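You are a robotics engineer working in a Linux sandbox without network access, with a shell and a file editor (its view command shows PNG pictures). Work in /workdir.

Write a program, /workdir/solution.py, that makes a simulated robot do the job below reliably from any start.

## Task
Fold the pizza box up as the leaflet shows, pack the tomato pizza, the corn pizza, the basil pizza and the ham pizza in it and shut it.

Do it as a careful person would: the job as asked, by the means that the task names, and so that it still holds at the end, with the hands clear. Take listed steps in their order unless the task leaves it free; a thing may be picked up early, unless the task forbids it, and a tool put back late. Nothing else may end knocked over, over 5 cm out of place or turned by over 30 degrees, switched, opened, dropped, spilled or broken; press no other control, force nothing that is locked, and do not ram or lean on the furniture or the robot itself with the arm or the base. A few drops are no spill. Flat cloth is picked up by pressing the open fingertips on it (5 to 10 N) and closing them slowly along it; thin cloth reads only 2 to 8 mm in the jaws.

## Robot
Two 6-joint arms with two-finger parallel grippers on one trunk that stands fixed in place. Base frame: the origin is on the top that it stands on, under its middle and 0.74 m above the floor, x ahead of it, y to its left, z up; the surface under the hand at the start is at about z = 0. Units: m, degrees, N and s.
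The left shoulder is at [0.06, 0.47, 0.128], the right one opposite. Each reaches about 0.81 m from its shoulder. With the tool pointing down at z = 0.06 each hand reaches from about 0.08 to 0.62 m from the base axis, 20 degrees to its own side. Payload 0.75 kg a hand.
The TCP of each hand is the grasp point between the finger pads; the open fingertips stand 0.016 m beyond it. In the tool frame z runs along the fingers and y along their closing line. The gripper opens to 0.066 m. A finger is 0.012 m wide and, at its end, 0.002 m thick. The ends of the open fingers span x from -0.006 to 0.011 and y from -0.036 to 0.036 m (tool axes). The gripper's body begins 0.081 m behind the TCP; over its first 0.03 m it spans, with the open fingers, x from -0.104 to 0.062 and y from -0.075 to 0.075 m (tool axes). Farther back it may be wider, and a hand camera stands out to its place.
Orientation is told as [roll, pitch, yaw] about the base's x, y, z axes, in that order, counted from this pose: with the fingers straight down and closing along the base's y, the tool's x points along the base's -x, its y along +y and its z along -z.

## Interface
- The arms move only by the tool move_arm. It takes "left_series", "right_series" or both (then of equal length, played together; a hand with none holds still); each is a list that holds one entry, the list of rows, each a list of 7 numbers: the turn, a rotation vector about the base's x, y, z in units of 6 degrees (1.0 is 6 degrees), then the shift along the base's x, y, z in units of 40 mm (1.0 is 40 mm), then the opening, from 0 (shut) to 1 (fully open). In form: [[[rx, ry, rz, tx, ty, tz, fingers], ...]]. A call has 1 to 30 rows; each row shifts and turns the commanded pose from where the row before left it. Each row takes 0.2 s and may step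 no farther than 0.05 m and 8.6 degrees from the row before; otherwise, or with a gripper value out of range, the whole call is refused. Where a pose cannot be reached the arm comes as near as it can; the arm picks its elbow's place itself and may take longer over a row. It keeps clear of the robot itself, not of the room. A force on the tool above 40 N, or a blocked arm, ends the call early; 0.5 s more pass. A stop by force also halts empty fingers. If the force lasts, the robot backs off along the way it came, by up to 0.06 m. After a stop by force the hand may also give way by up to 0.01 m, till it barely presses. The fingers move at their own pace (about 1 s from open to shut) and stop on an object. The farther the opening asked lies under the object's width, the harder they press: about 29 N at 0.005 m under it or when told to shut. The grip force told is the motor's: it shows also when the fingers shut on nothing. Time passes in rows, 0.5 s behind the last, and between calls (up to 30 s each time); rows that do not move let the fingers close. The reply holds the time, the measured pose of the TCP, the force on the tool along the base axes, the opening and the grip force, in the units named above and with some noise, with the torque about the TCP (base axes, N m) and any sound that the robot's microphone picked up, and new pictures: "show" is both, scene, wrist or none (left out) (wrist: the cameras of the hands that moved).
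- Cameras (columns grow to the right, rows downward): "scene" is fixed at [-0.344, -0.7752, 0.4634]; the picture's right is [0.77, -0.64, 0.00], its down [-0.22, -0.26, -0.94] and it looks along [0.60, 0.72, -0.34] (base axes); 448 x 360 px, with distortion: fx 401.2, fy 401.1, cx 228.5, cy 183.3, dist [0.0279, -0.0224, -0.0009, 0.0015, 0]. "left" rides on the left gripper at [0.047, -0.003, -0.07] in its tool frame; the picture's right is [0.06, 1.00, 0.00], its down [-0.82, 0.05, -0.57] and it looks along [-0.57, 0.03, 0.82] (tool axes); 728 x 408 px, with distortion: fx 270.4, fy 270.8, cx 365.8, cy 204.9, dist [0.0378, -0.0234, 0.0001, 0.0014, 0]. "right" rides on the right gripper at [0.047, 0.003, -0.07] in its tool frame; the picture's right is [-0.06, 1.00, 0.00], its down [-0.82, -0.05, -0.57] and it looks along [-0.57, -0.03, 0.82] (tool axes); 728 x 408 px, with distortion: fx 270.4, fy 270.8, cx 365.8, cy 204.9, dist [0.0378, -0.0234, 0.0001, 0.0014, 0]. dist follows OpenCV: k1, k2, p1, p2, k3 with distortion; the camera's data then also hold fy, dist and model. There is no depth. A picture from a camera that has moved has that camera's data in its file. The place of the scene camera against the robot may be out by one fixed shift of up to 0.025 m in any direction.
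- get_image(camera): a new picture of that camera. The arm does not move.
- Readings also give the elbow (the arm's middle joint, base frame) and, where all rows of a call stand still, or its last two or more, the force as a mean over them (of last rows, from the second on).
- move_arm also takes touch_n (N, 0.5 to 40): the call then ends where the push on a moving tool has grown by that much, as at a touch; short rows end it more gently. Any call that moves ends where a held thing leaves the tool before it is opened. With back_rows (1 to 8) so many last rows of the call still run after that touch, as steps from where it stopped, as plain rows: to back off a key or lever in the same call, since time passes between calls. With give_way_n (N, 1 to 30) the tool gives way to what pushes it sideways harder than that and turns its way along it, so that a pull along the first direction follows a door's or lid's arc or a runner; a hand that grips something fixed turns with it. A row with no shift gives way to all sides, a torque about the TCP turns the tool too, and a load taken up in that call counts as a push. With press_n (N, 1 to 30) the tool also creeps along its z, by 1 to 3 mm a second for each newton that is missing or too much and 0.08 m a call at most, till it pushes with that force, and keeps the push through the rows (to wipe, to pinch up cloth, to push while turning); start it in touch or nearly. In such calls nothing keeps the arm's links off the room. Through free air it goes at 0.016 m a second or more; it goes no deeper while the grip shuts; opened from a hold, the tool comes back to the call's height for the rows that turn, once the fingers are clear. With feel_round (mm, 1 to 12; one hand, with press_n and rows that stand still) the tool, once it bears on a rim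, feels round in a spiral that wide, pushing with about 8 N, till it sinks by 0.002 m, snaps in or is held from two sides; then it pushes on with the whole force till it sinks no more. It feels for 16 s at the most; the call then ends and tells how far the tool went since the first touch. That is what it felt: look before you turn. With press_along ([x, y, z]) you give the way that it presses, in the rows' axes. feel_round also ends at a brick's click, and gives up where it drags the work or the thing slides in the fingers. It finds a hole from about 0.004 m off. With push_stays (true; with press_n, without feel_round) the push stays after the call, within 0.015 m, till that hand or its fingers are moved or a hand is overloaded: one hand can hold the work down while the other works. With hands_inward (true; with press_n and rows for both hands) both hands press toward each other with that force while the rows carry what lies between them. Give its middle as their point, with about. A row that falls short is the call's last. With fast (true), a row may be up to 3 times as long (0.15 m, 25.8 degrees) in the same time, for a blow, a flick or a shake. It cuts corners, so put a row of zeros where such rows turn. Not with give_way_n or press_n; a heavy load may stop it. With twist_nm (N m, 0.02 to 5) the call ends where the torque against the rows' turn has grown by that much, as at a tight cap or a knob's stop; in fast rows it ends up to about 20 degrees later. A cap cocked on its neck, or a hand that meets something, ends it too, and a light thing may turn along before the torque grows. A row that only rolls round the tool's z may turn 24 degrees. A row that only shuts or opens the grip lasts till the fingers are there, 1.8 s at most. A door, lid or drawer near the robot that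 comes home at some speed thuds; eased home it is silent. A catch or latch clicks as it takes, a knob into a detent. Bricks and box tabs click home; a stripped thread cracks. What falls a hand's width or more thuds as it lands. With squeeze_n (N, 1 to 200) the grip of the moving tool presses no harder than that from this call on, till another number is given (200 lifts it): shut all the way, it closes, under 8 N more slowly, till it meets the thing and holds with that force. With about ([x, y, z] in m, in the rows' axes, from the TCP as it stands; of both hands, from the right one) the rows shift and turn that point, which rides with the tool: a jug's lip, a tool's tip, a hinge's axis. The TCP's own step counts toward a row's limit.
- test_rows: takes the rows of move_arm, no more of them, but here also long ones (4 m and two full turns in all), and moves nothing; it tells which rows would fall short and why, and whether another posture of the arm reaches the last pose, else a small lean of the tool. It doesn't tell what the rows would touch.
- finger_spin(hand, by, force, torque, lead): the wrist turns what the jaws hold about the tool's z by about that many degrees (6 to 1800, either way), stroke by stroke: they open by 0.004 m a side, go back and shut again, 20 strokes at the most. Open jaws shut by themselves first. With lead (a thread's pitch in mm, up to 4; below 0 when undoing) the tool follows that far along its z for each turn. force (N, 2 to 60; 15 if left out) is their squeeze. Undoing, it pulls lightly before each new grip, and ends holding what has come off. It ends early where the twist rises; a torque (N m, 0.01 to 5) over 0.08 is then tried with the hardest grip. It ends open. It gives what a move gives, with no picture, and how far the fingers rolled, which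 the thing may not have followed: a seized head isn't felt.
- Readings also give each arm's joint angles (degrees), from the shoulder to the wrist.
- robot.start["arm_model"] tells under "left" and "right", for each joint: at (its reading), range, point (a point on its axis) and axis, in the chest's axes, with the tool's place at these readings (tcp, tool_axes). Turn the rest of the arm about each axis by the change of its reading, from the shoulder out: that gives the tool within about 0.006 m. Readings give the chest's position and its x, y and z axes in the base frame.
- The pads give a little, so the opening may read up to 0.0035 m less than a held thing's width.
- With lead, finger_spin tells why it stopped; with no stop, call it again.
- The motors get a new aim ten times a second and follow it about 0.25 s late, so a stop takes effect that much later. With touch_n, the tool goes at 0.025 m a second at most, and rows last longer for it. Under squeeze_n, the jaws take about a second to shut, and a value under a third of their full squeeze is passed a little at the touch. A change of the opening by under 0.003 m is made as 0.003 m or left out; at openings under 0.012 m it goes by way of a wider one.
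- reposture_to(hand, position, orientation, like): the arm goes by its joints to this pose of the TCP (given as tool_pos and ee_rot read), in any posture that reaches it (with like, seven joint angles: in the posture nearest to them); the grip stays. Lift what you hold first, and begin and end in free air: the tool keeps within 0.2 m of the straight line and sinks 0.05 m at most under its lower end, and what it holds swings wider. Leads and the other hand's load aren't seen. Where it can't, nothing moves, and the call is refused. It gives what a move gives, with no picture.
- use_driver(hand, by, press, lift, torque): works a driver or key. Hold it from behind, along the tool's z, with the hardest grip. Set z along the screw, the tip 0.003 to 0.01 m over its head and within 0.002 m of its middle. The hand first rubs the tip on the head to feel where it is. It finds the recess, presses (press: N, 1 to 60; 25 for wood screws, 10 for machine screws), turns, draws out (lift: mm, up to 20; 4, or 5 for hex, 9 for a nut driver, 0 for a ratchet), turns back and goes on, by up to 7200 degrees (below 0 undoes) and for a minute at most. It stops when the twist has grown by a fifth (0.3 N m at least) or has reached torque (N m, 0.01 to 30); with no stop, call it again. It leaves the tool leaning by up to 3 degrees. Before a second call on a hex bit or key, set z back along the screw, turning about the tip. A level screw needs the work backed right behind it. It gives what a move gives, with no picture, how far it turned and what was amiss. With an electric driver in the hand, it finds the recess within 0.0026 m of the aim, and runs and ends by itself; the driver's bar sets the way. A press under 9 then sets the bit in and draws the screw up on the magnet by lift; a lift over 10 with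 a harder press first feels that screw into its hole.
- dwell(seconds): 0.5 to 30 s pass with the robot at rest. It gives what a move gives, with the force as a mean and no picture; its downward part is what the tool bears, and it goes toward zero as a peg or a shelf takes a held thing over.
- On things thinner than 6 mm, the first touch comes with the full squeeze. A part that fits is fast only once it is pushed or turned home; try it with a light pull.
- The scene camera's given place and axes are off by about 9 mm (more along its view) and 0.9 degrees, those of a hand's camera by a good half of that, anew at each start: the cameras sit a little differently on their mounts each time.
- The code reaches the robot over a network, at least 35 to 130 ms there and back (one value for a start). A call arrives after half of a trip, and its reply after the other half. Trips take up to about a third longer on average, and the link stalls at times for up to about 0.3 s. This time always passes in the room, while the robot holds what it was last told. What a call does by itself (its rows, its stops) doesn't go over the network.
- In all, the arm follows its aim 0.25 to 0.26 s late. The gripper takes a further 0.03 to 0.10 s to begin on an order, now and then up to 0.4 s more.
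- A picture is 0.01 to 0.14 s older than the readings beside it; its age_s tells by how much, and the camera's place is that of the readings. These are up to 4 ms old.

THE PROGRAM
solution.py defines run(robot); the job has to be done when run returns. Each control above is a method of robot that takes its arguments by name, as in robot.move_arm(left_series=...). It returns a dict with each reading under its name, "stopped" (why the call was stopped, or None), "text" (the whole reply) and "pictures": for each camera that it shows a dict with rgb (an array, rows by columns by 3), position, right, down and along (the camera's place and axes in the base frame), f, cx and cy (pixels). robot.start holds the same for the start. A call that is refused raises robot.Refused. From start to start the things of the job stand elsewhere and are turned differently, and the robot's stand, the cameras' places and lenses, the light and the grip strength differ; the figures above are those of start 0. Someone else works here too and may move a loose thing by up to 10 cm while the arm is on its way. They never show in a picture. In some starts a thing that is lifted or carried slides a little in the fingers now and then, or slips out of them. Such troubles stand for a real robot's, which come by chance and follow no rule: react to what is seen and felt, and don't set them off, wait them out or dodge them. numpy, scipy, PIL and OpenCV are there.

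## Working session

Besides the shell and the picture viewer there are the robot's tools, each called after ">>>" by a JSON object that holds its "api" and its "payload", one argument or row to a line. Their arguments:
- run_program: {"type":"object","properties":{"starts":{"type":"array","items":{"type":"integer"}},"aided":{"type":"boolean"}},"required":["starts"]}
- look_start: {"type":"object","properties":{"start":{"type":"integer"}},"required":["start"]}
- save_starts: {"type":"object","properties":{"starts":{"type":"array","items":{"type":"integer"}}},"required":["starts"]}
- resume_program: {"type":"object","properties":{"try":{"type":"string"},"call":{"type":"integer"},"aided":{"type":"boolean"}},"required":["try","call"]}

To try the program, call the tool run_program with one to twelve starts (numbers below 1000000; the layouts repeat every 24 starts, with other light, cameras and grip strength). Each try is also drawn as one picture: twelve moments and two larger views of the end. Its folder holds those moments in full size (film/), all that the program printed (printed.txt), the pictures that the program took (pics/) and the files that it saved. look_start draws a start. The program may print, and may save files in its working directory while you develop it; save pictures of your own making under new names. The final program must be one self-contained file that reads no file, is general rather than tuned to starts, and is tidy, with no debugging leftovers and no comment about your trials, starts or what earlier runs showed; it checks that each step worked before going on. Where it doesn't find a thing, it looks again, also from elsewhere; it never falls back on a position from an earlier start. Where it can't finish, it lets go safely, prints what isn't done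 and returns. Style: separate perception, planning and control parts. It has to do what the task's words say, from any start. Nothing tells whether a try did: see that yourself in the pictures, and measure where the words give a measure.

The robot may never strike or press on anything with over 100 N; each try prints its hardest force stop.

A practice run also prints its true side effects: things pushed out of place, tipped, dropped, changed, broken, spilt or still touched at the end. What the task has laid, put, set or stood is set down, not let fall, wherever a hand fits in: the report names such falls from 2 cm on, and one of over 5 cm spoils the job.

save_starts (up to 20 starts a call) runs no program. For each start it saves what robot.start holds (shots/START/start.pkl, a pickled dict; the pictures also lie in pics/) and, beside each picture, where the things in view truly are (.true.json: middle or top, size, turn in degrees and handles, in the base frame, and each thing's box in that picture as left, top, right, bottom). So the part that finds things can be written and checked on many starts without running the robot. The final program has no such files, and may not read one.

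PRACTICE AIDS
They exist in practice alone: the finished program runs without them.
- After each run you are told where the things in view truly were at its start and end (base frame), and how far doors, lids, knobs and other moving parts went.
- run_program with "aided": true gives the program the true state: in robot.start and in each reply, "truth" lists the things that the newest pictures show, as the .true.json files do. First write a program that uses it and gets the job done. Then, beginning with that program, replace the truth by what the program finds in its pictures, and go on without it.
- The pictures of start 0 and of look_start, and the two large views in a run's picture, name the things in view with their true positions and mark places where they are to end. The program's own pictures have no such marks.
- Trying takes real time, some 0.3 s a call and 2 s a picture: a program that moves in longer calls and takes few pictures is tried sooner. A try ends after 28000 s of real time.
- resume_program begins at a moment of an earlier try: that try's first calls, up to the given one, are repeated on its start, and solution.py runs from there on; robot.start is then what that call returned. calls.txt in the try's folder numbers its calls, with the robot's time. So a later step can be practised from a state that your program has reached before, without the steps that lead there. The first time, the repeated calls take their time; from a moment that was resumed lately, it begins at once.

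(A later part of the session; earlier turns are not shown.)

```bash
cd /workdir; ls; wc -l src/*.py dev.py exp.py solution.py; cat src/d_control.py
```

```text
__pycache__
dev.py
exp.py
lib0.py
main.py
mont.py
pics
runs
shots
solution.py
src
start0
tmp
vis0.py
  130 src/a_geometry.py
  105 src/a_model.py
  253 src/b_perception.py
  183 src/d_control.py
  103 dev.py
  204 exp.py
   22 solution.py
 1000 total


# =============================================================== control

class Aim:
    """A place for the fingertips: pose, opening, and a push that acts lever along the closing line."""

    def __init__(self, position, axes, opening, push=(0, 0, 0), lever=0.0):
        self.position = np.array(position, float)
        self.axes = axes
        self.opening = opening
        self.push = np.array(push, float)
        self.lever = lever

    @property
    def firm(self):
        return np.linalg.norm(self.push) >= 3

    def but(self, **changes):
        return Aim(**{**vars(self), **changes})

    def shifted(self, shift):
        return self.but(position=self.position + shift)

    def toward(self, other, share):
        mix = lambda a, b: a + (b - a) * share
        return Aim(mix(self.position, other.position), rot(rotvec(other.axes @ self.axes.T) * share) @ self.axes,
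                   mix(self.opening, other.opening), mix(self.push, other.push), mix(self.lever, other.lever))


class Hand:
    """One arm: its readings, its commanded pose, and the feed-forward for its soft joints."""

    FULL = 0.066
    PLAY = np.radians([0.37, 0.55, 0.47, 0.2, 0.17, 0.33])       # lag that friction causes
    SAG = np.radians([0.0, 0.15, 0.14, 1.0, 0.5, 0.0])          # per N m of the arm's weight
    MOST_BIAS = np.radians([1.5, 1.2, 1.2, 3.0, 2.5, 2.0])
    STIFFNESS = np.array([135.0, 245.0, 228.0, 50.0, 95.0, 25.0])

    def __init__(self, name, start):
        self.name = name
        self.model = ArmModel(start["arm_model"][name], np.array(start["chest position"]))
        self.mount = None
        self.bias = np.zeros(6)
        self.lean = np.zeros(6)
        self.read(start)
        self.commanded = self.model.chain(self.q)[:2]
        self.accept_pose()

    def read(self, reply):
        get = lambda key: np.array(reply[f"{self.name}_{key}"], float)
        coarse = np.radians(get("joint angles"))[ArmModel.JOINTS]
        self.q, ok = self.model.solve(get("tool_pos"), from_rpy(get("ee_rot")), coarse)
        if not ok or np.abs(self.q - coarse).max() > 0.01:
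            self.q = coarse
        self.opening = float(get("gripper_width"))
        self.force = get("wrist_force")
        self.grip = float(get("finger_force"))

    def pose(self):
        return self.model.tip(self.q)

    def accept_pose(self):
        """Takes the place where the hand stands as its aim."""
        self.aim = Aim(*self.pose(), self.opening)
        self.aim_q = self.q.copy()

    def halted(self):
        """After a stop the robot holds the hand where it stands."""
        self.commanded = self.model.chain(self.q - self.SAG * self.model.weight_torque(self.q))[:2]

    def learn(self, share=1.0):
        """Puts what the joints miss into the feed-forward; a joint that has to turn back takes up its play."""
        miss = self.aim_q - self.q
        self.bias = np.clip(self.bias + share * miss, -self.MOST_BIAS, self.MOST_BIAS)
        self.lean = np.where(np.abs(miss) > np.radians(0.08), np.sign(miss), self.lean)

    def strain(self, q, aim):
        """How far the joints' command must lie ahead for the aim's push."""
        return self.model.force_torque(q, aim.push, aim.lever) / self.STIFFNESS

    def rows(self, aims):
        """Rows of move_arm for a series of close aims; advances the commanded pose.

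        In free air a joint keeps its lag; against something firm it lags only while it turns."""
        rows, q, lean, (position, axes) = [], self.aim_q, self.lean, self.commanded
        for aim in aims:
            new_q, ok = self.model.reach(aim.position, aim.axes, q)
            if not ok:
                raise Unfinished(f"the {self.name} hand cannot reach {aim.position.round(3)}")
            kept = 0.0 if aim.firm else lean
            lean, q = np.clip(kept + (new_q - q) / np.radians(0.15), -1, 1), new_q
            ahead = self.PLAY * lean - self.SAG * self.model.weight_torque(q) + self.bias + self.strain(q, aim)
            p, m, _, _ = self.model.chain(q + ahead)
            spin, shift = np.degrees(rotvec(m @ axes.T)), p - position
            spin *= min(1.0, 8.5 / (np.linalg.norm(spin) + 1e-9))
            shift *= min(1.0, 0.049 / (np.linalg.norm(shift) + 1e-9))
            position, axes = position + shift, rot(np.radians(spin)) @ axes
            rows.append([*map(float, spin / 6), *map(float, shift / 0.04),
                         float(np.clip(aim.opening / self.FULL, 0, 1))])
        return rows, (aims[-1], q, lean, (position, axes))

    def commit(self, state):
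        self.aim, self.aim_q, self.lean, self.commanded = state


def spaced(start, aims, step, degrees):
    """The way through the aims, cut into rows no longer than step and degrees."""
    series = []
    for aim in aims:
        far = max(np.linalg.norm(aim.position - start.position) / step,
                  np.degrees(np.linalg.norm(rotvec(aim.axes @ start.axes.T))) / degrees,
                  abs(aim.opening - start.opening) / 0.015,
                  np.linalg.norm(aim.push - start.push) / 3)
        count = max(1, int(np.ceil(far - 1e-6)))
        series += [start.toward(aim, (k + 1) / count) for k in range(count)]
        start = aim
    return series


class Arms:
    """Moves the hands and takes their pictures."""

    def __init__(self, robot):
        self.robot = robot
        self.hands = {name: Hand(name, robot.start) for name in ("left", "right")}
        self.reply = robot.start

    def note(self, reply):
        self.reply = reply
        for hand in self.hands.values():
            hand.read(reply)

    def restart(self, hand, position, axes):
        """Sends a hand to a TCP pose in free air, which makes its commanded pose known."""
        self.note(self.robot.reposture_to(hand=hand.name, position=[float(v) for v in position],
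                                          orientation=[float(v) for v in to_rpy(axes)]))
        hand.commanded = (np.array(position, float), axes)
        hand.accept_pose()

    def move(self, ways, step=0.03, degrees=6.5, **options):
        """Takes each hand of {hand: [aims]} through its aims, the hands together."""
        series = {hand: spaced(hand.aim, aims, step, degrees) for hand, aims in ways.items()}
        count, first = max(len(aims) + aims[-1].firm for aims in series.values()), 0
        while first < count:
            parts = {hand: (aims + aims[-1:] * count)[first:min(first + 30, count)] for hand, aims in series.items()}
            rows = {f"{hand.name}_series": [hand.rows(aims)[0]] for hand, aims in parts.items()}
            self.note(self.robot.move_arm(**rows, **options))
            stopped = self.reply["stopped"] or ""
            row = re.search(r"row (\d+)", stopped)
            done = int(row[1]) if row else 30
            for hand, aims in parts.items():
                hand.commit(hand.rows(aims[:max(done, 1)])[1])
            for hand in self.hands.values() if stopped else ():
                hand.halted()
                series.setdefault(hand, [hand.aim])
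            if stopped and "left the tool" not in stopped:
                raise Unfinished(stopped)
            first += max(done - bool(stopped), 1)

    def go(self, hand, *aims, **options):
        self.move({hand: list(aims)}, **options)

    def track(self, hand, *aims, step=0.004, degrees=4.0, rows=3, **options):
        """Goes through the aims in short calls, and after each makes up for what the load has bent the arm."""
        series = spaced(hand.aim, aims, step, degrees)
        for first in range(0, len(series), rows):
            self.go(hand, *series[first:first + rows], **options)
            hand.bias = np.clip(hand.bias + 0.7 * (hand.aim_q - hand.q), -hand.MOST_BIAS, hand.MOST_BIAS)

    def settle(self, hand, within=1.0 * MM, tries=3):
        """Corrects a hand in free air by its readings."""
        for _ in range(tries):
            position, axes = hand.pose()
            near = (np.linalg.norm(position - hand.aim.position) < within
                    and np.linalg.norm(rotvec(axes @ hand.aim.axes.T)) < np.radians(0.5))
            hand.learn()
            if near:
                break
            self.go(hand, hand.aim)

    def picture(self, name):
        return self.robot.get_image(camera=name)["pictures"][name]
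```

```bash
cd /workdir; cat exp.py
```

```text
"""experimental steps (not part of the solution)"""
from dev import *
def follow(x,h,before):
    p0,R0=before; p1,R1=h.pose(); w=x.w; dy=rotvec(R1@R0.T)[2]; w.state[24:26]=(p1+rot(UP*dy)@(np.r_[w.state[24:26],0]-p0))[:2]; w.state[26]+=dy; w.loosen(.004,2)
def drag(x,h,shift):
    A=x.arms; a=x.aim((0,20,3),(0,0,-1),(0,1,0),66); A.go(h,a.shifted(UP*.06),a.shifted(UP*.01)); A.go(h,a,a.but(push=-7*UP),step=.006)
    before=h.pose(); b=a.shifted(shift); A.go(h,b.but(push=-7*UP),b,step=.008); follow(x,h,before)
    A.go(h,b.shifted(UP*.015),step=.008); A.go(h,b.shifted(UP*.07))
def carry(x,h,target,s=1):
    A=x.arms; w=x.w; old=w.state[24:27].copy(); n='far wall' if s>0 else 'near wall'
    at=lambda z,wd: x.aim((s*87,20,z),(0,0,-1),(0,1,0),wd)
    A.go(h,at(75,50),at(20,50)); A.go(h,at(20,0),squeeze_n=200); A.go(h,at(20,0)); x.rep(h,'grip'); before=h.pose()
    a=at(24,0); w.state[24:27]=target; b,c,d=at(24,0),at(20,0),at(75,50); w.state[24:27]=old
    A.go(h,a,b,c,step=.01,degrees=3); x.rep(h,'moved'); follow(x,h,before); A.go(h,c.but(opening=.05),d)
def stroke(x,h,name,edge,cam,along=0,top=46,d=None,end=None,press=18,hold=8,verbose=False,rate=3,pull=6,sq=13,clear=0,over=4,high=0,beta=150):
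    A=x.arms; _,mid,out,_=Box.PANELS[name]; u=x.V(*out,0); o=x.P(*mid,3)+x.V(*cam)*along*MM; e=on_panel(x,edge[0],(*edge[1],1.5))-o+1.5*MM*UP; R=np.hypot(e@u,e[2])*1000; th=np.arctan2(e[2],e@u)
    d=d or (9 if th<.1 else min(R-8,61-R*np.cos(th)))
    def at(roll,w,under=0,press=press,pull=0):
        r=np.radians(roll); c=u*np.cos(r)+UP*np.sin(r); ax=tool_axes(u*np.sin(r)-UP*np.cos(r),x.V(*cam))
        return Aim(o-u*d*MM+c*w/2*MM,ax,max(0,w-under)*MM,-press*UP-pull*u,-w/2*MM*np.sign(ax[:,1]@c))
    def rep(t):
        p,Rr=h.pose(); s=Rr[:,1]*np.sign(Rr[:,1]@u)*h.opening/2; f=lambda q: np.array([(q-o)@u,(q-o)@x.V(*cam),q[2]])*1000
        log('  ',t,'in',f(p-s),'out',f(p+s),'w',round(h.opening*1000,1),h.grip,'F',round(h.force@u),h.force[2],'yaw',round(np.degrees(rotvec(Rr@h.aim.axes.T))[2],1))
    flat=th<.1; r0=-3 if flat else -1; a=at(r0,66,press=0)
    w=d+R*np.cos(th); b=a.shifted(u*clear*MM); A.go(h,b.shifted(UP*(.025+high*MM+R*MM*np.sin(th))),b.shifted(UP*.008)); A.settle(h); clear and A.go(h,a.shifted(UP*.006),step=.004); A.go(h,at(r0,66,press=3),step=.004)
    if flat and over: w-=over; A.go(h,at(r0,w,press=2),at(r0,w,press=2),squeeze_n=9)
    A.go(h,at(r0,w if flat and over else 66),at(r0,w-1,7,pull=pull*flat),at(r0,w-1,7,pull=pull*flat),squeeze_n=sq if flat else 9)
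    if verbose: rep('sq')
    rise=R*np.sin(th); roll=r0
    span=lambda r: d*np.cos(np.radians(r))+np.sqrt(max(0,R*R-(rise+d*np.sin(np.radians(r)))**2))
    be=np.radians(beta); end=(d*np.sin(be)+1.5*np.cos(be)+1.5)/np.sin(be-np.radians(top))
    if flat:
        A.go(h,at(-2,w-1,7,pull=pull),at(-.5,w-1,7,pull=pull),at(20,w-2,7,pull=pull),degrees=rate); rep(20); A.go(h,at(top,w-4,7),degrees=rate)
    else:
        for nxt in [*range(12,top-5,12),top]:
            w=max(end,h.opening*1000+max(-6,span(nxt)-span(roll))); A.go(h,at(nxt,w,min(7,w-end)),degrees=3); roll=nxt
            if verbose: rep(nxt)
        for k in range(8):
            w=h.opening*1000
            if w<end+1 or (k and w>last-.7): break
            last=w; v=max(end,w-2); A.go(h,at(top,v,min(7,v-end)),squeeze_n=13)
    rep(f'top d={d:.0f} end={end:.1f}'); x.rb.dwell(seconds=hold); x.sync(h,'top')
    a=at(top,66,press=0); w=h.opening*1000; h.aim=h.aim.but(opening=(w+3.5)*MM); A.go(h,at(top,w+3.5,press=2),at(top,w+3.5,press=0),*[at(top,v,press=0) for v in np.arange(w+8,66,6)],at(top,66,press=0),a.shifted(UP*.03+u*.004),a.shifted(UP*(.07+high*MM)))
def hold(x,h,p=(0,30),lean=(0,.5),cam=(0,1,0),press=15):
    a=x.aim((*p,3),(-lean[0],-lean[1],-1),cam,66); x.arms.go(h,a.shifted(UP*.08),a.shifted(UP*.01)); x.arms.go(h,a,a.but(push=-press*UP),step=.005)
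def unhold(x,h):
    a=h.aim.but(push=(0,0,0)); x.arms.go(h,a,a.shifted(UP*.09))
def on_panel(x,name,flat,angles={}):
    ang=x.w.state[27:].copy()
    for n,v in angles.items(): ang[Box.NAMES.index(n)]=np.radians(v)
    return carried(panel_poses(ang,x.w.frame()),[Box.NAMES.index(name)],np.array([flat],float)*MM)[0]
def panel(x,name,angles={}):
    ang=x.w.state[27:].copy()
    for n,v in angles.items(): ang[Box.NAMES.index(n)]=np.radians(v)
    M,t=panel_poses(ang,x.w.frame()); k=Box.NAMES.index(name); return M[k],t[k]
def ear(x,h,s,end,top,r=38,depth=22,hold=8,wall=86):
    A=x.arms; side='far' if s>0 else 'near'; n=f'{side} {end} ear'; e=-1 if end=='front' else 1; wn=f'{side} wall'
    def at(a,w,up=0,tilt=wall):
        M,t=panel(x,n,{n:a,wn:tilt}); ax=tool_axes(panel(x,n,{n:a,wn:wall})[0]@[-s,0,0],M@[0,e,0])
        return Aim(M@np.array([s*(134.5-depth),e*(88+r),1.5])*MM+t+UP*up*MM,ax,w*MM)
    a0=x.w.angle(n); w0=x.w.angle(wn)
    A.go(h,at(a0,30,70,w0),at(a0,30,35,w0)); A.go(h,at(a0,30,0,w0),at(a0,5),step=.01); x.rep(h,'start')
    A.go(h,*[at(a,5) for a in np.arange(a0,top,6)],at(top,5)); x.rep(h,'end'); x.rb.dwell(seconds=hold); x.sync(h,'ear')
    rest=.67*(top-12); A.go(h,at(top-5,9),*[at(a,9) for a in np.arange(top-6,rest,-6)],at(rest,9),at(rest,24)); A.go(h,at(rest,24,70))
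def renew(x,h):
    x.arms.restart(h,*h.model.chain(h.q)[:2]); h.bias*=0
def rollover(x,h,cam=(-1,0,0),verbose=True,lam0=33,high=35,along=50):
    A=x.arms; rad=np.radians
    def at(O,lam,w,push=(0,0,0)):
        c=np.array([np.cos(rad(lam)),np.sin(rad(lam))]); m=np.array(O)+c*w/2
        return x.aim((along,*m),(0,c[1],-c[0]),cam,w,push)
    def raised(t,force=2.5):
        t=rad(t); d=np.array([-np.cos(t),np.sin(t)]); n=np.array([-np.sin(t),-np.cos(t)]); H=np.array([-91.5,1.5])
        O=H+(high-1.5)*d+1.5*n; corner=H+58.5*d+1.5*n; c=np.array([np.cos(rad(lam0)),np.sin(rad(lam0))])
        return at(O+c*min(0,(corner-O)@c),lam0,66,(0,*(-n*force)))
    def rolled(psi,rho=36):
        phi=np.interp(psi,[52,70,90],[0,45,90]); p=rad(psi)
        h2=np.array([-91.5,51.5])+7*np.array([np.sin(rad(phi)),np.cos(rad(phi))])
        I=h2+rho*np.array([np.cos(p),-np.sin(p)])+1.5*np.array([np.sin(p),np.cos(p)])
        O=np.array([-93,min(high,I[1])]); v=I-O
        return at(O,np.degrees(np.arctan2(v[1],v[0])),np.hypot(*v),(0,np.interp(psi,[0,15],[2.5,0]),-np.interp(psi,[0,10,50,90],[0,2.5,2.5,0])))
    t0=x.w.angle('front wall'); a=raised(t0,0); back=-a.axes[:,2]; out=x.V(0,-1,0)
    low=a.shifted(out*.006)
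    A.go(h,low.shifted(back*.09)); A.go(h,low.shifted(back*.02),low,step=.012)
    A.track(h,*[raised(t) for t in np.arange(t0,90,4)],*[raised(90)]*4,rows=4); x.rep(h,'up')
    if verbose: x.sync(h,'up')
    for lo,hi in ((-6,45),(45,60)):
        A.track(h,*[rolled(p) for p in np.arange(lo,hi+.1,3)],squeeze_n=15); x.rep(h,hi)
        if verbose: x.sync(h,str(hi))
    at=lambda z,f: x.aim((along,-88,z),(0,0,-1),cam,0,(0,0,-f))
    h.bias*=.5; A.go(h,at(24,6),squeeze_n=13); A.go(h,at(12,10),step=.004); A.go(h,at(12,0),at(12,0),squeeze_n=20); A.go(h,at(12,0),squeeze_n=12); x.rep(h,'pinch'); x.sync(h,'pinch')
def seat(x,h,along=-58,f=28):
    A=x.arms; at=lambda z,f=0: x.aim((along,-84.5,z),(.15,-.2,-1),(0,1,0),3,(0,0,-f))
    A.go(h,at(100).shifted(x.V(0,.06,0)),at(80),at(64)); A.settle(h); x.rep(h,'over'); x.sync(h,'over'); A.go(h,at(57),step=.004)
    for z,p in ((56,8),(55,16),(54,22),(53,f)):
        A.go(h,at(z,p)); x.rep(h,p); x.sync(h,'press')
    A.go(h,at(56,0),at(80),at(100).shifted(x.V(0,.06,0))); h.bias*=0; x.sync(h,'off')
def rub(x,h,cam=(-1,0,0),sq=16,z0=24,push=24):
    A=x.arms; at=lambda z,f: x.aim((0,-88,z),(0,0,-1),cam,0,(0,0,-f))
    A.go(h,at(z0,5),squeeze_n=sq); A.go(h,at(z0,5)); x.rep(h,'pinch'); x.sync(h,'pinch')
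    for z in np.linspace(z0,8,4):
        A.track(h,at(z,push)); x.rep(h,z); x.sync(h,'rub')
    A.go(h,at(8,10),squeeze_n=200); A.go(h,at(8,10)); x.rep(h,'hard'); x.sync(h,'hard')
    A.go(h,at(10,0).but(opening=.04)); x.sync(h,'open')
def presstop(x,h,f=26,hold=8,cam=(0,-1,0),y=-87):
    A=x.arms; at=lambda z,f=0: x.aim((0,y,z),(0,0,-1),cam,66,(0,0,-f))
    A.go(h,at(80),at(64)); A.settle(h); A.go(h,at(58),step=.004)
    for k,(z,p) in enumerate(((57,8),(56,16),(54,f))):
        A.track(h,at(z,p)); x.rep(h,p); x.sync(h,'press')
    x.rb.dwell(seconds=hold); x.sync(h,'press'); A.go(h,at(56,0),at(80)); h.bias*=0; x.sync(h,'off')
def repinch(x,h,cam=(-1,0,0)):
    A=x.arms; at=lambda z,w,f=0: x.aim((0,-94+w/2 if w>12 else -88,z),(0,0,-1),cam,w,(0,0,-f))
    A.go(h,at(85,50).shifted(x.V(0,-.006,0))); A.go(h,at(20,50).shifted(x.V(0,-.006,0))); A.settle(h)
    A.track(h,*[at(20,w) for w in np.arange(50,7,-4)],squeeze_n=200); A.go(h,at(20,0,10)); A.go(h,h.aim); x.rep(h,'pinch'); x.sync(h,'pinch')
    A.go(h,at(20,0).but(opening=.05)); A.go(h,at(85,0).but(opening=.05)); h.bias*=0; x.sync(h,'free')
def first(x,h,name,R,cam,along=0,d=5,press=18,sq=13,sq2=6,pull=6,pull2=2,switch=4,rolls=(8,12,16,22,30),over=4):
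    A=x.arms; _,mid,out,_=Box.PANELS[name]; u=x.V(*out,0); o=x.P(*mid,3)+x.V(*cam)*along*MM
    def at(roll,w,under=0,press=press,pull=0):
        r=np.radians(roll); c=u*np.cos(r)+UP*np.sin(r); ax=tool_axes(u*np.sin(r)-UP*np.cos(r),x.V(*cam))
        return Aim(o-u*d*MM+c*w/2*MM,ax,max(0,w-under)*MM,-press*UP-pull*u,-w/2*MM*np.sign(ax[:,1]@c))
    def rep(t):
        p,Rr=h.pose(); s=Rr[:,1]*np.sign(Rr[:,1]@u)*h.opening/2; f=lambda q: np.array([(q-o)@u,(q-o)@x.V(*cam),q[2]])*1000
        log('  ',t,'in',f(p-s),'out',f(p+s),'w',round(h.opening*1000,1),h.grip,'F',round(h.force@u),h.force[2]); x.sync(h,str(t))
    r0=-3; a=at(r0,66,press=0); w=d+R
    A.go(h,a.shifted(UP*.025),a.shifted(UP*.008)); A.settle(h); A.go(h,at(r0,66,press=2),step=.004); h.bias*=0
    w-=over; A.go(h,at(r0,w,press=2),at(r0,w,press=2),squeeze_n=9)
    A.go(h,at(r0,w),at(r0,w-1,7,pull=pull),at(r0,w-1,7,pull=pull),squeeze_n=sq); rep('sq')
    A.go(h,at(-2,w-1,7,pull=pull),at(-.5,w-1,7,pull=pull),at(switch,w-1,7,pull=pull),degrees=3); rep(switch)
    for r in rolls:
        A.go(h,at(r,w-1,7,pull=pull2),degrees=3,squeeze_n=sq2); rep(r)
    w=h.opening*1000; top=r; h.aim=h.aim.but(opening=min(66,w+3.5)*MM); a=at(top,66,press=0); A.go(h,at(top,min(66,w+3.5),press=2),a,a.shifted(UP*.03+u*.004),a.shifted(UP*.07))
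def rub(x,h,cam=(-1,0,0),sq=11,z0=32,push=16):
    A=x.arms; at=lambda z,f,w=0: x.aim((0,-88,z),(0,0,-1),cam,w,(0,0,-f))
    h.bias*=0; A.go(h,at(z0-6,0),squeeze_n=200); A.go(h,h.aim); x.rep(h,'pinch'); x.sync(h,'pinch')
    A.go(h,at(z0-6,0),squeeze_n=sq); x.rep(h,'soft'); x.sync(h,'soft')
    for z,f in ((z0-6,push),(18,push),(10,push),(6,push+4),(6,push+8)):
        A.go(h,at(z,f),step=.003); x.rep(h,z); x.sync(h,'rub')
    x.rb.dwell(seconds=6); x.sync(h,'rub')
    A.go(h,at(10,0,14),at(10,0,50)); x.sync(h,'open')
def stroke2(x,h,name,R,cam,along=0,goal=155,P=17,S=9,pull=3,rate=3,d0=12,SB=6,hold=8,clear=0,high=0):
    A=x.arms; _,mid,out,_=Box.PANELS[name]; u=x.V(*out,0); v=np.cross(UP,u); v*=np.sign(v@x.V(1,1,0)); o=x.P(*mid,3)+v*along*MM
    th=np.radians(x.w.angle(name)); flat=R*np.sin(th)<4; reach=R*np.cos(th); d=d0 if flat else min(R-8,61-reach); w=d+reach; top=46 if th<.55 else 42
    def at(roll,w,under=0,press=P,pull=0):
        r=np.radians(roll); c=u*np.cos(r)+UP*np.sin(r); ax=tool_axes(u*np.sin(r)-UP*np.cos(r),x.V(*cam))
        return Aim(o-u*d*MM+c*w/2*MM,ax,max(0,w-under)*MM,-press*UP-pull*u,-w/2*MM*np.sign(ax[:,1]@c))
    def rep(t):
        p,Rr=h.pose(); s=Rr[:,1]*np.sign(Rr[:,1]@u)*h.opening/2; f=lambda q: np.array([(q-o)@u,(q-o)@v,q[2]])*1000
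        log('  ',t,'in',f(p-s),'out',f(p+s),'w',round(h.opening*1000,1),h.grip,'F',round(h.force@u),h.force[2],'yaw',round(np.degrees(rotvec(Rr@h.aim.axes.T))[2],1))
    r0=-3.3 if flat else -1; a=at(r0,66,press=0); b=a.shifted(u*clear*MM)
    A.go(h,b.shifted(UP*(.025+high*MM+R*MM*np.sin(th))),b.shifted(UP*.008)); A.settle(h); clear and A.go(h,a.shifted(UP*.006),step=.004); A.go(h,at(r0,66,press=3),step=.004)
    if flat:
        w-=2; A.go(h,at(r0,w,press=3),at(r0,w,press=3),squeeze_n=S)
        A.go(h,at(r0,w),at(r0,w-1,5,pull=pull),at(r0,w-1,5,pull=pull)); rep('sq')
        A.go(h,at(-2,w-1,5,pull=pull),at(-.5,w-1,5,pull=pull),at(20,w-2,5,pull=pull),at(top,w-4,5),degrees=rate)
    else:
        A.go(h,at(r0,66),at(r0,w-1,5),at(r0,w-1,5),squeeze_n=SB); rep('sq')
        rise=R*np.sin(th); roll=r0; span=lambda r: d*np.cos(np.radians(r))+np.sqrt(max(0,R*R-(rise+d*np.sin(np.radians(r)))**2))
        be=np.radians(goal); end=(d*np.sin(be)+1.5*np.cos(be)+1.5)/np.sin(be-np.radians(top))
        for nxt in [*range(12,top-5,12),top]:
            w=max(end,h.opening*1000+max(-6,span(nxt)-span(roll))); A.go(h,at(nxt,w,min(5,w-end)),degrees=3); roll=nxt
        rep('rolled')
        for k in range(10):
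            w=h.opening*1000
            if w<end+1 or (k and w>last-.7): break
            last=w; t=max(end,w-2); A.go(h,at(top,t,min(5,t-end)),squeeze_n=9 if w>25 else 12)
    rep(f'top d={d:.0f}'+('' if flat else f' end={end:.1f}')); x.rb.dwell(seconds=hold); x.sync(h,'top')
    a=at(top,66,press=0); w=min(62,h.opening*1000); h.aim=h.aim.but(opening=(w+3.5)*MM); A.go(h,at(top,w+3.5,press=2),at(top,w+3.5,press=0),*[at(top,t,press=0) for t in np.arange(w+8,66,6)],a,a.shifted(UP*.03+u*.004),a.shifted(UP*(.07+high*MM)))
def stroke3(x,h,name,R,cam,along=0,goal=155,P=20,S=12,pull=3,rate=1,dmax=19,SB=9,hold=8,clear=0,high=0,top=42,cal=True):
    A=x.arms; _,mid,out,_=Box.PANELS[name]; u=x.V(*out,0); v=np.cross(UP,u); v*=np.sign(v@x.V(1,1,0)); o=x.P(*mid,3)+v*along*MM
    th=np.radians(x.w.angle(name)); rise=R*np.sin(th); flat=th<np.radians(14); reach=R*np.cos(th); d=min(dmax if flat else R-8,61-reach); w=d+reach; dz=dr=0
    def at(roll,w,under=0,press=P,pull=0,side=-1):
        r=np.radians(roll+dr); c=u*np.cos(r)+UP*np.sin(r); ax=tool_axes(u*np.sin(r)-UP*np.cos(r),x.V(*cam))
        return Aim(o-u*d*MM+c*w/2*MM+UP*dz*MM,ax,max(0,w-under)*MM,-press*UP-pull*u,side*w/2*MM*np.sign(ax[:,1]@c))
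    def tips():
        p,Rr=h.pose(); s=Rr[:,1]*np.sign(Rr[:,1]@u)*h.opening/2; f=lambda q: np.array([(q-o)@u,(q-o)@v,q[2]])*1000; return f(p-s),f(p+s)
    def rep(t):
        M=np.array(A.reply[h.name+'_moment'])@np.cross(u,UP); i,e=tips()
        log('  ',t,'in',i,'out',e,'w',round(h.opening*1000,1),h.grip,'F',round(h.force@u),h.force[2],'lever',round((M-.016*h.force@u)/max(h.force[2],1)*1000))
    a=at(0,66,press=0); b=a.shifted(u*clear*MM)
    A.go(h,b.shifted(UP*(.025+high*MM+rise*MM)),b.shifted(UP*.008)); A.settle(h); clear and A.go(h,a.shifted(UP*.006),step=.004)
    if rise<2.5 and cal:
        c=at(-6,66,press=0,side=1); c=c.shifted(UP*.0039); A.go(h,c,c.but(push=-7*UP),step=.004); zo=tips()[1][2]; rep('outer')
    A.go(h,at(0,66,press=0),at(0,66,press=7),step=.004); zi=tips()[0][2]-3; rep('inner')
    dz=zi+.2; r0=-np.degrees(max(0,2.6-rise)/w)
    if rise<2.5 and cal: dr=np.degrees((zo-zi)/66)
    span=lambda r: d*np.cos(np.radians(r))+np.sqrt(max(0,R*R-(rise+d*np.sin(np.radians(r)))**2))
    A.go(h,at(0,66),at(r0,66),at(r0,w,1),at(r0,w,1),squeeze_n=S if flat else SB); rep('near')
    A.go(h,at(r0,w,8,pull=pull*flat),at(r0,w,8,pull=pull*flat)); rep('sq')
    be=np.radians(goal); end=(d*np.sin(be)+1.5*np.cos(be)+1.5)/np.sin(be-np.radians(top))
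    if flat:
        off=h.opening*1000-w
        for rs in (np.arange(r0+1,18,rate),(*np.arange(18,top-1,2),top)):
            A.go(h,*[at(r,span(r)+off,8+max(0,off),pull=pull*(r<30)) for r in rs]); rep(round(rs[-1]))
    else:
        roll=r0
        for nxt in [*range(12,top-5,12),top]:
            w=max(end,h.opening*1000+max(-6,span(nxt)-span(roll))); A.go(h,at(nxt,w,min(6,w-end)),degrees=3); roll=nxt
    rep('rolled')
    for k in range(10 if h.grip>2 or not flat else 0):
        w=h.opening*1000
        if w<end+1 or (k and w>last-.7): break
        last=w; t=max(end,w-2); A.go(h,at(top,t,min(6,t-end)),squeeze_n=12)
    rep(f'top d={d:.0f} end={end:.1f}'); x.rb.dwell(seconds=hold); x.sync(h,'top')
    a=at(top-5,66,press=0); w=min(62,h.opening*1000); h.aim=h.aim.but(opening=(w+3.5)*MM); A.go(h,at(top,w+3.5,press=3),*[at(top,t,press=0) for t in np.arange(w+8,66,6)],a,a.shifted(UP*.03+u*.004),a.shifted(UP*(.07+high*MM)))
```

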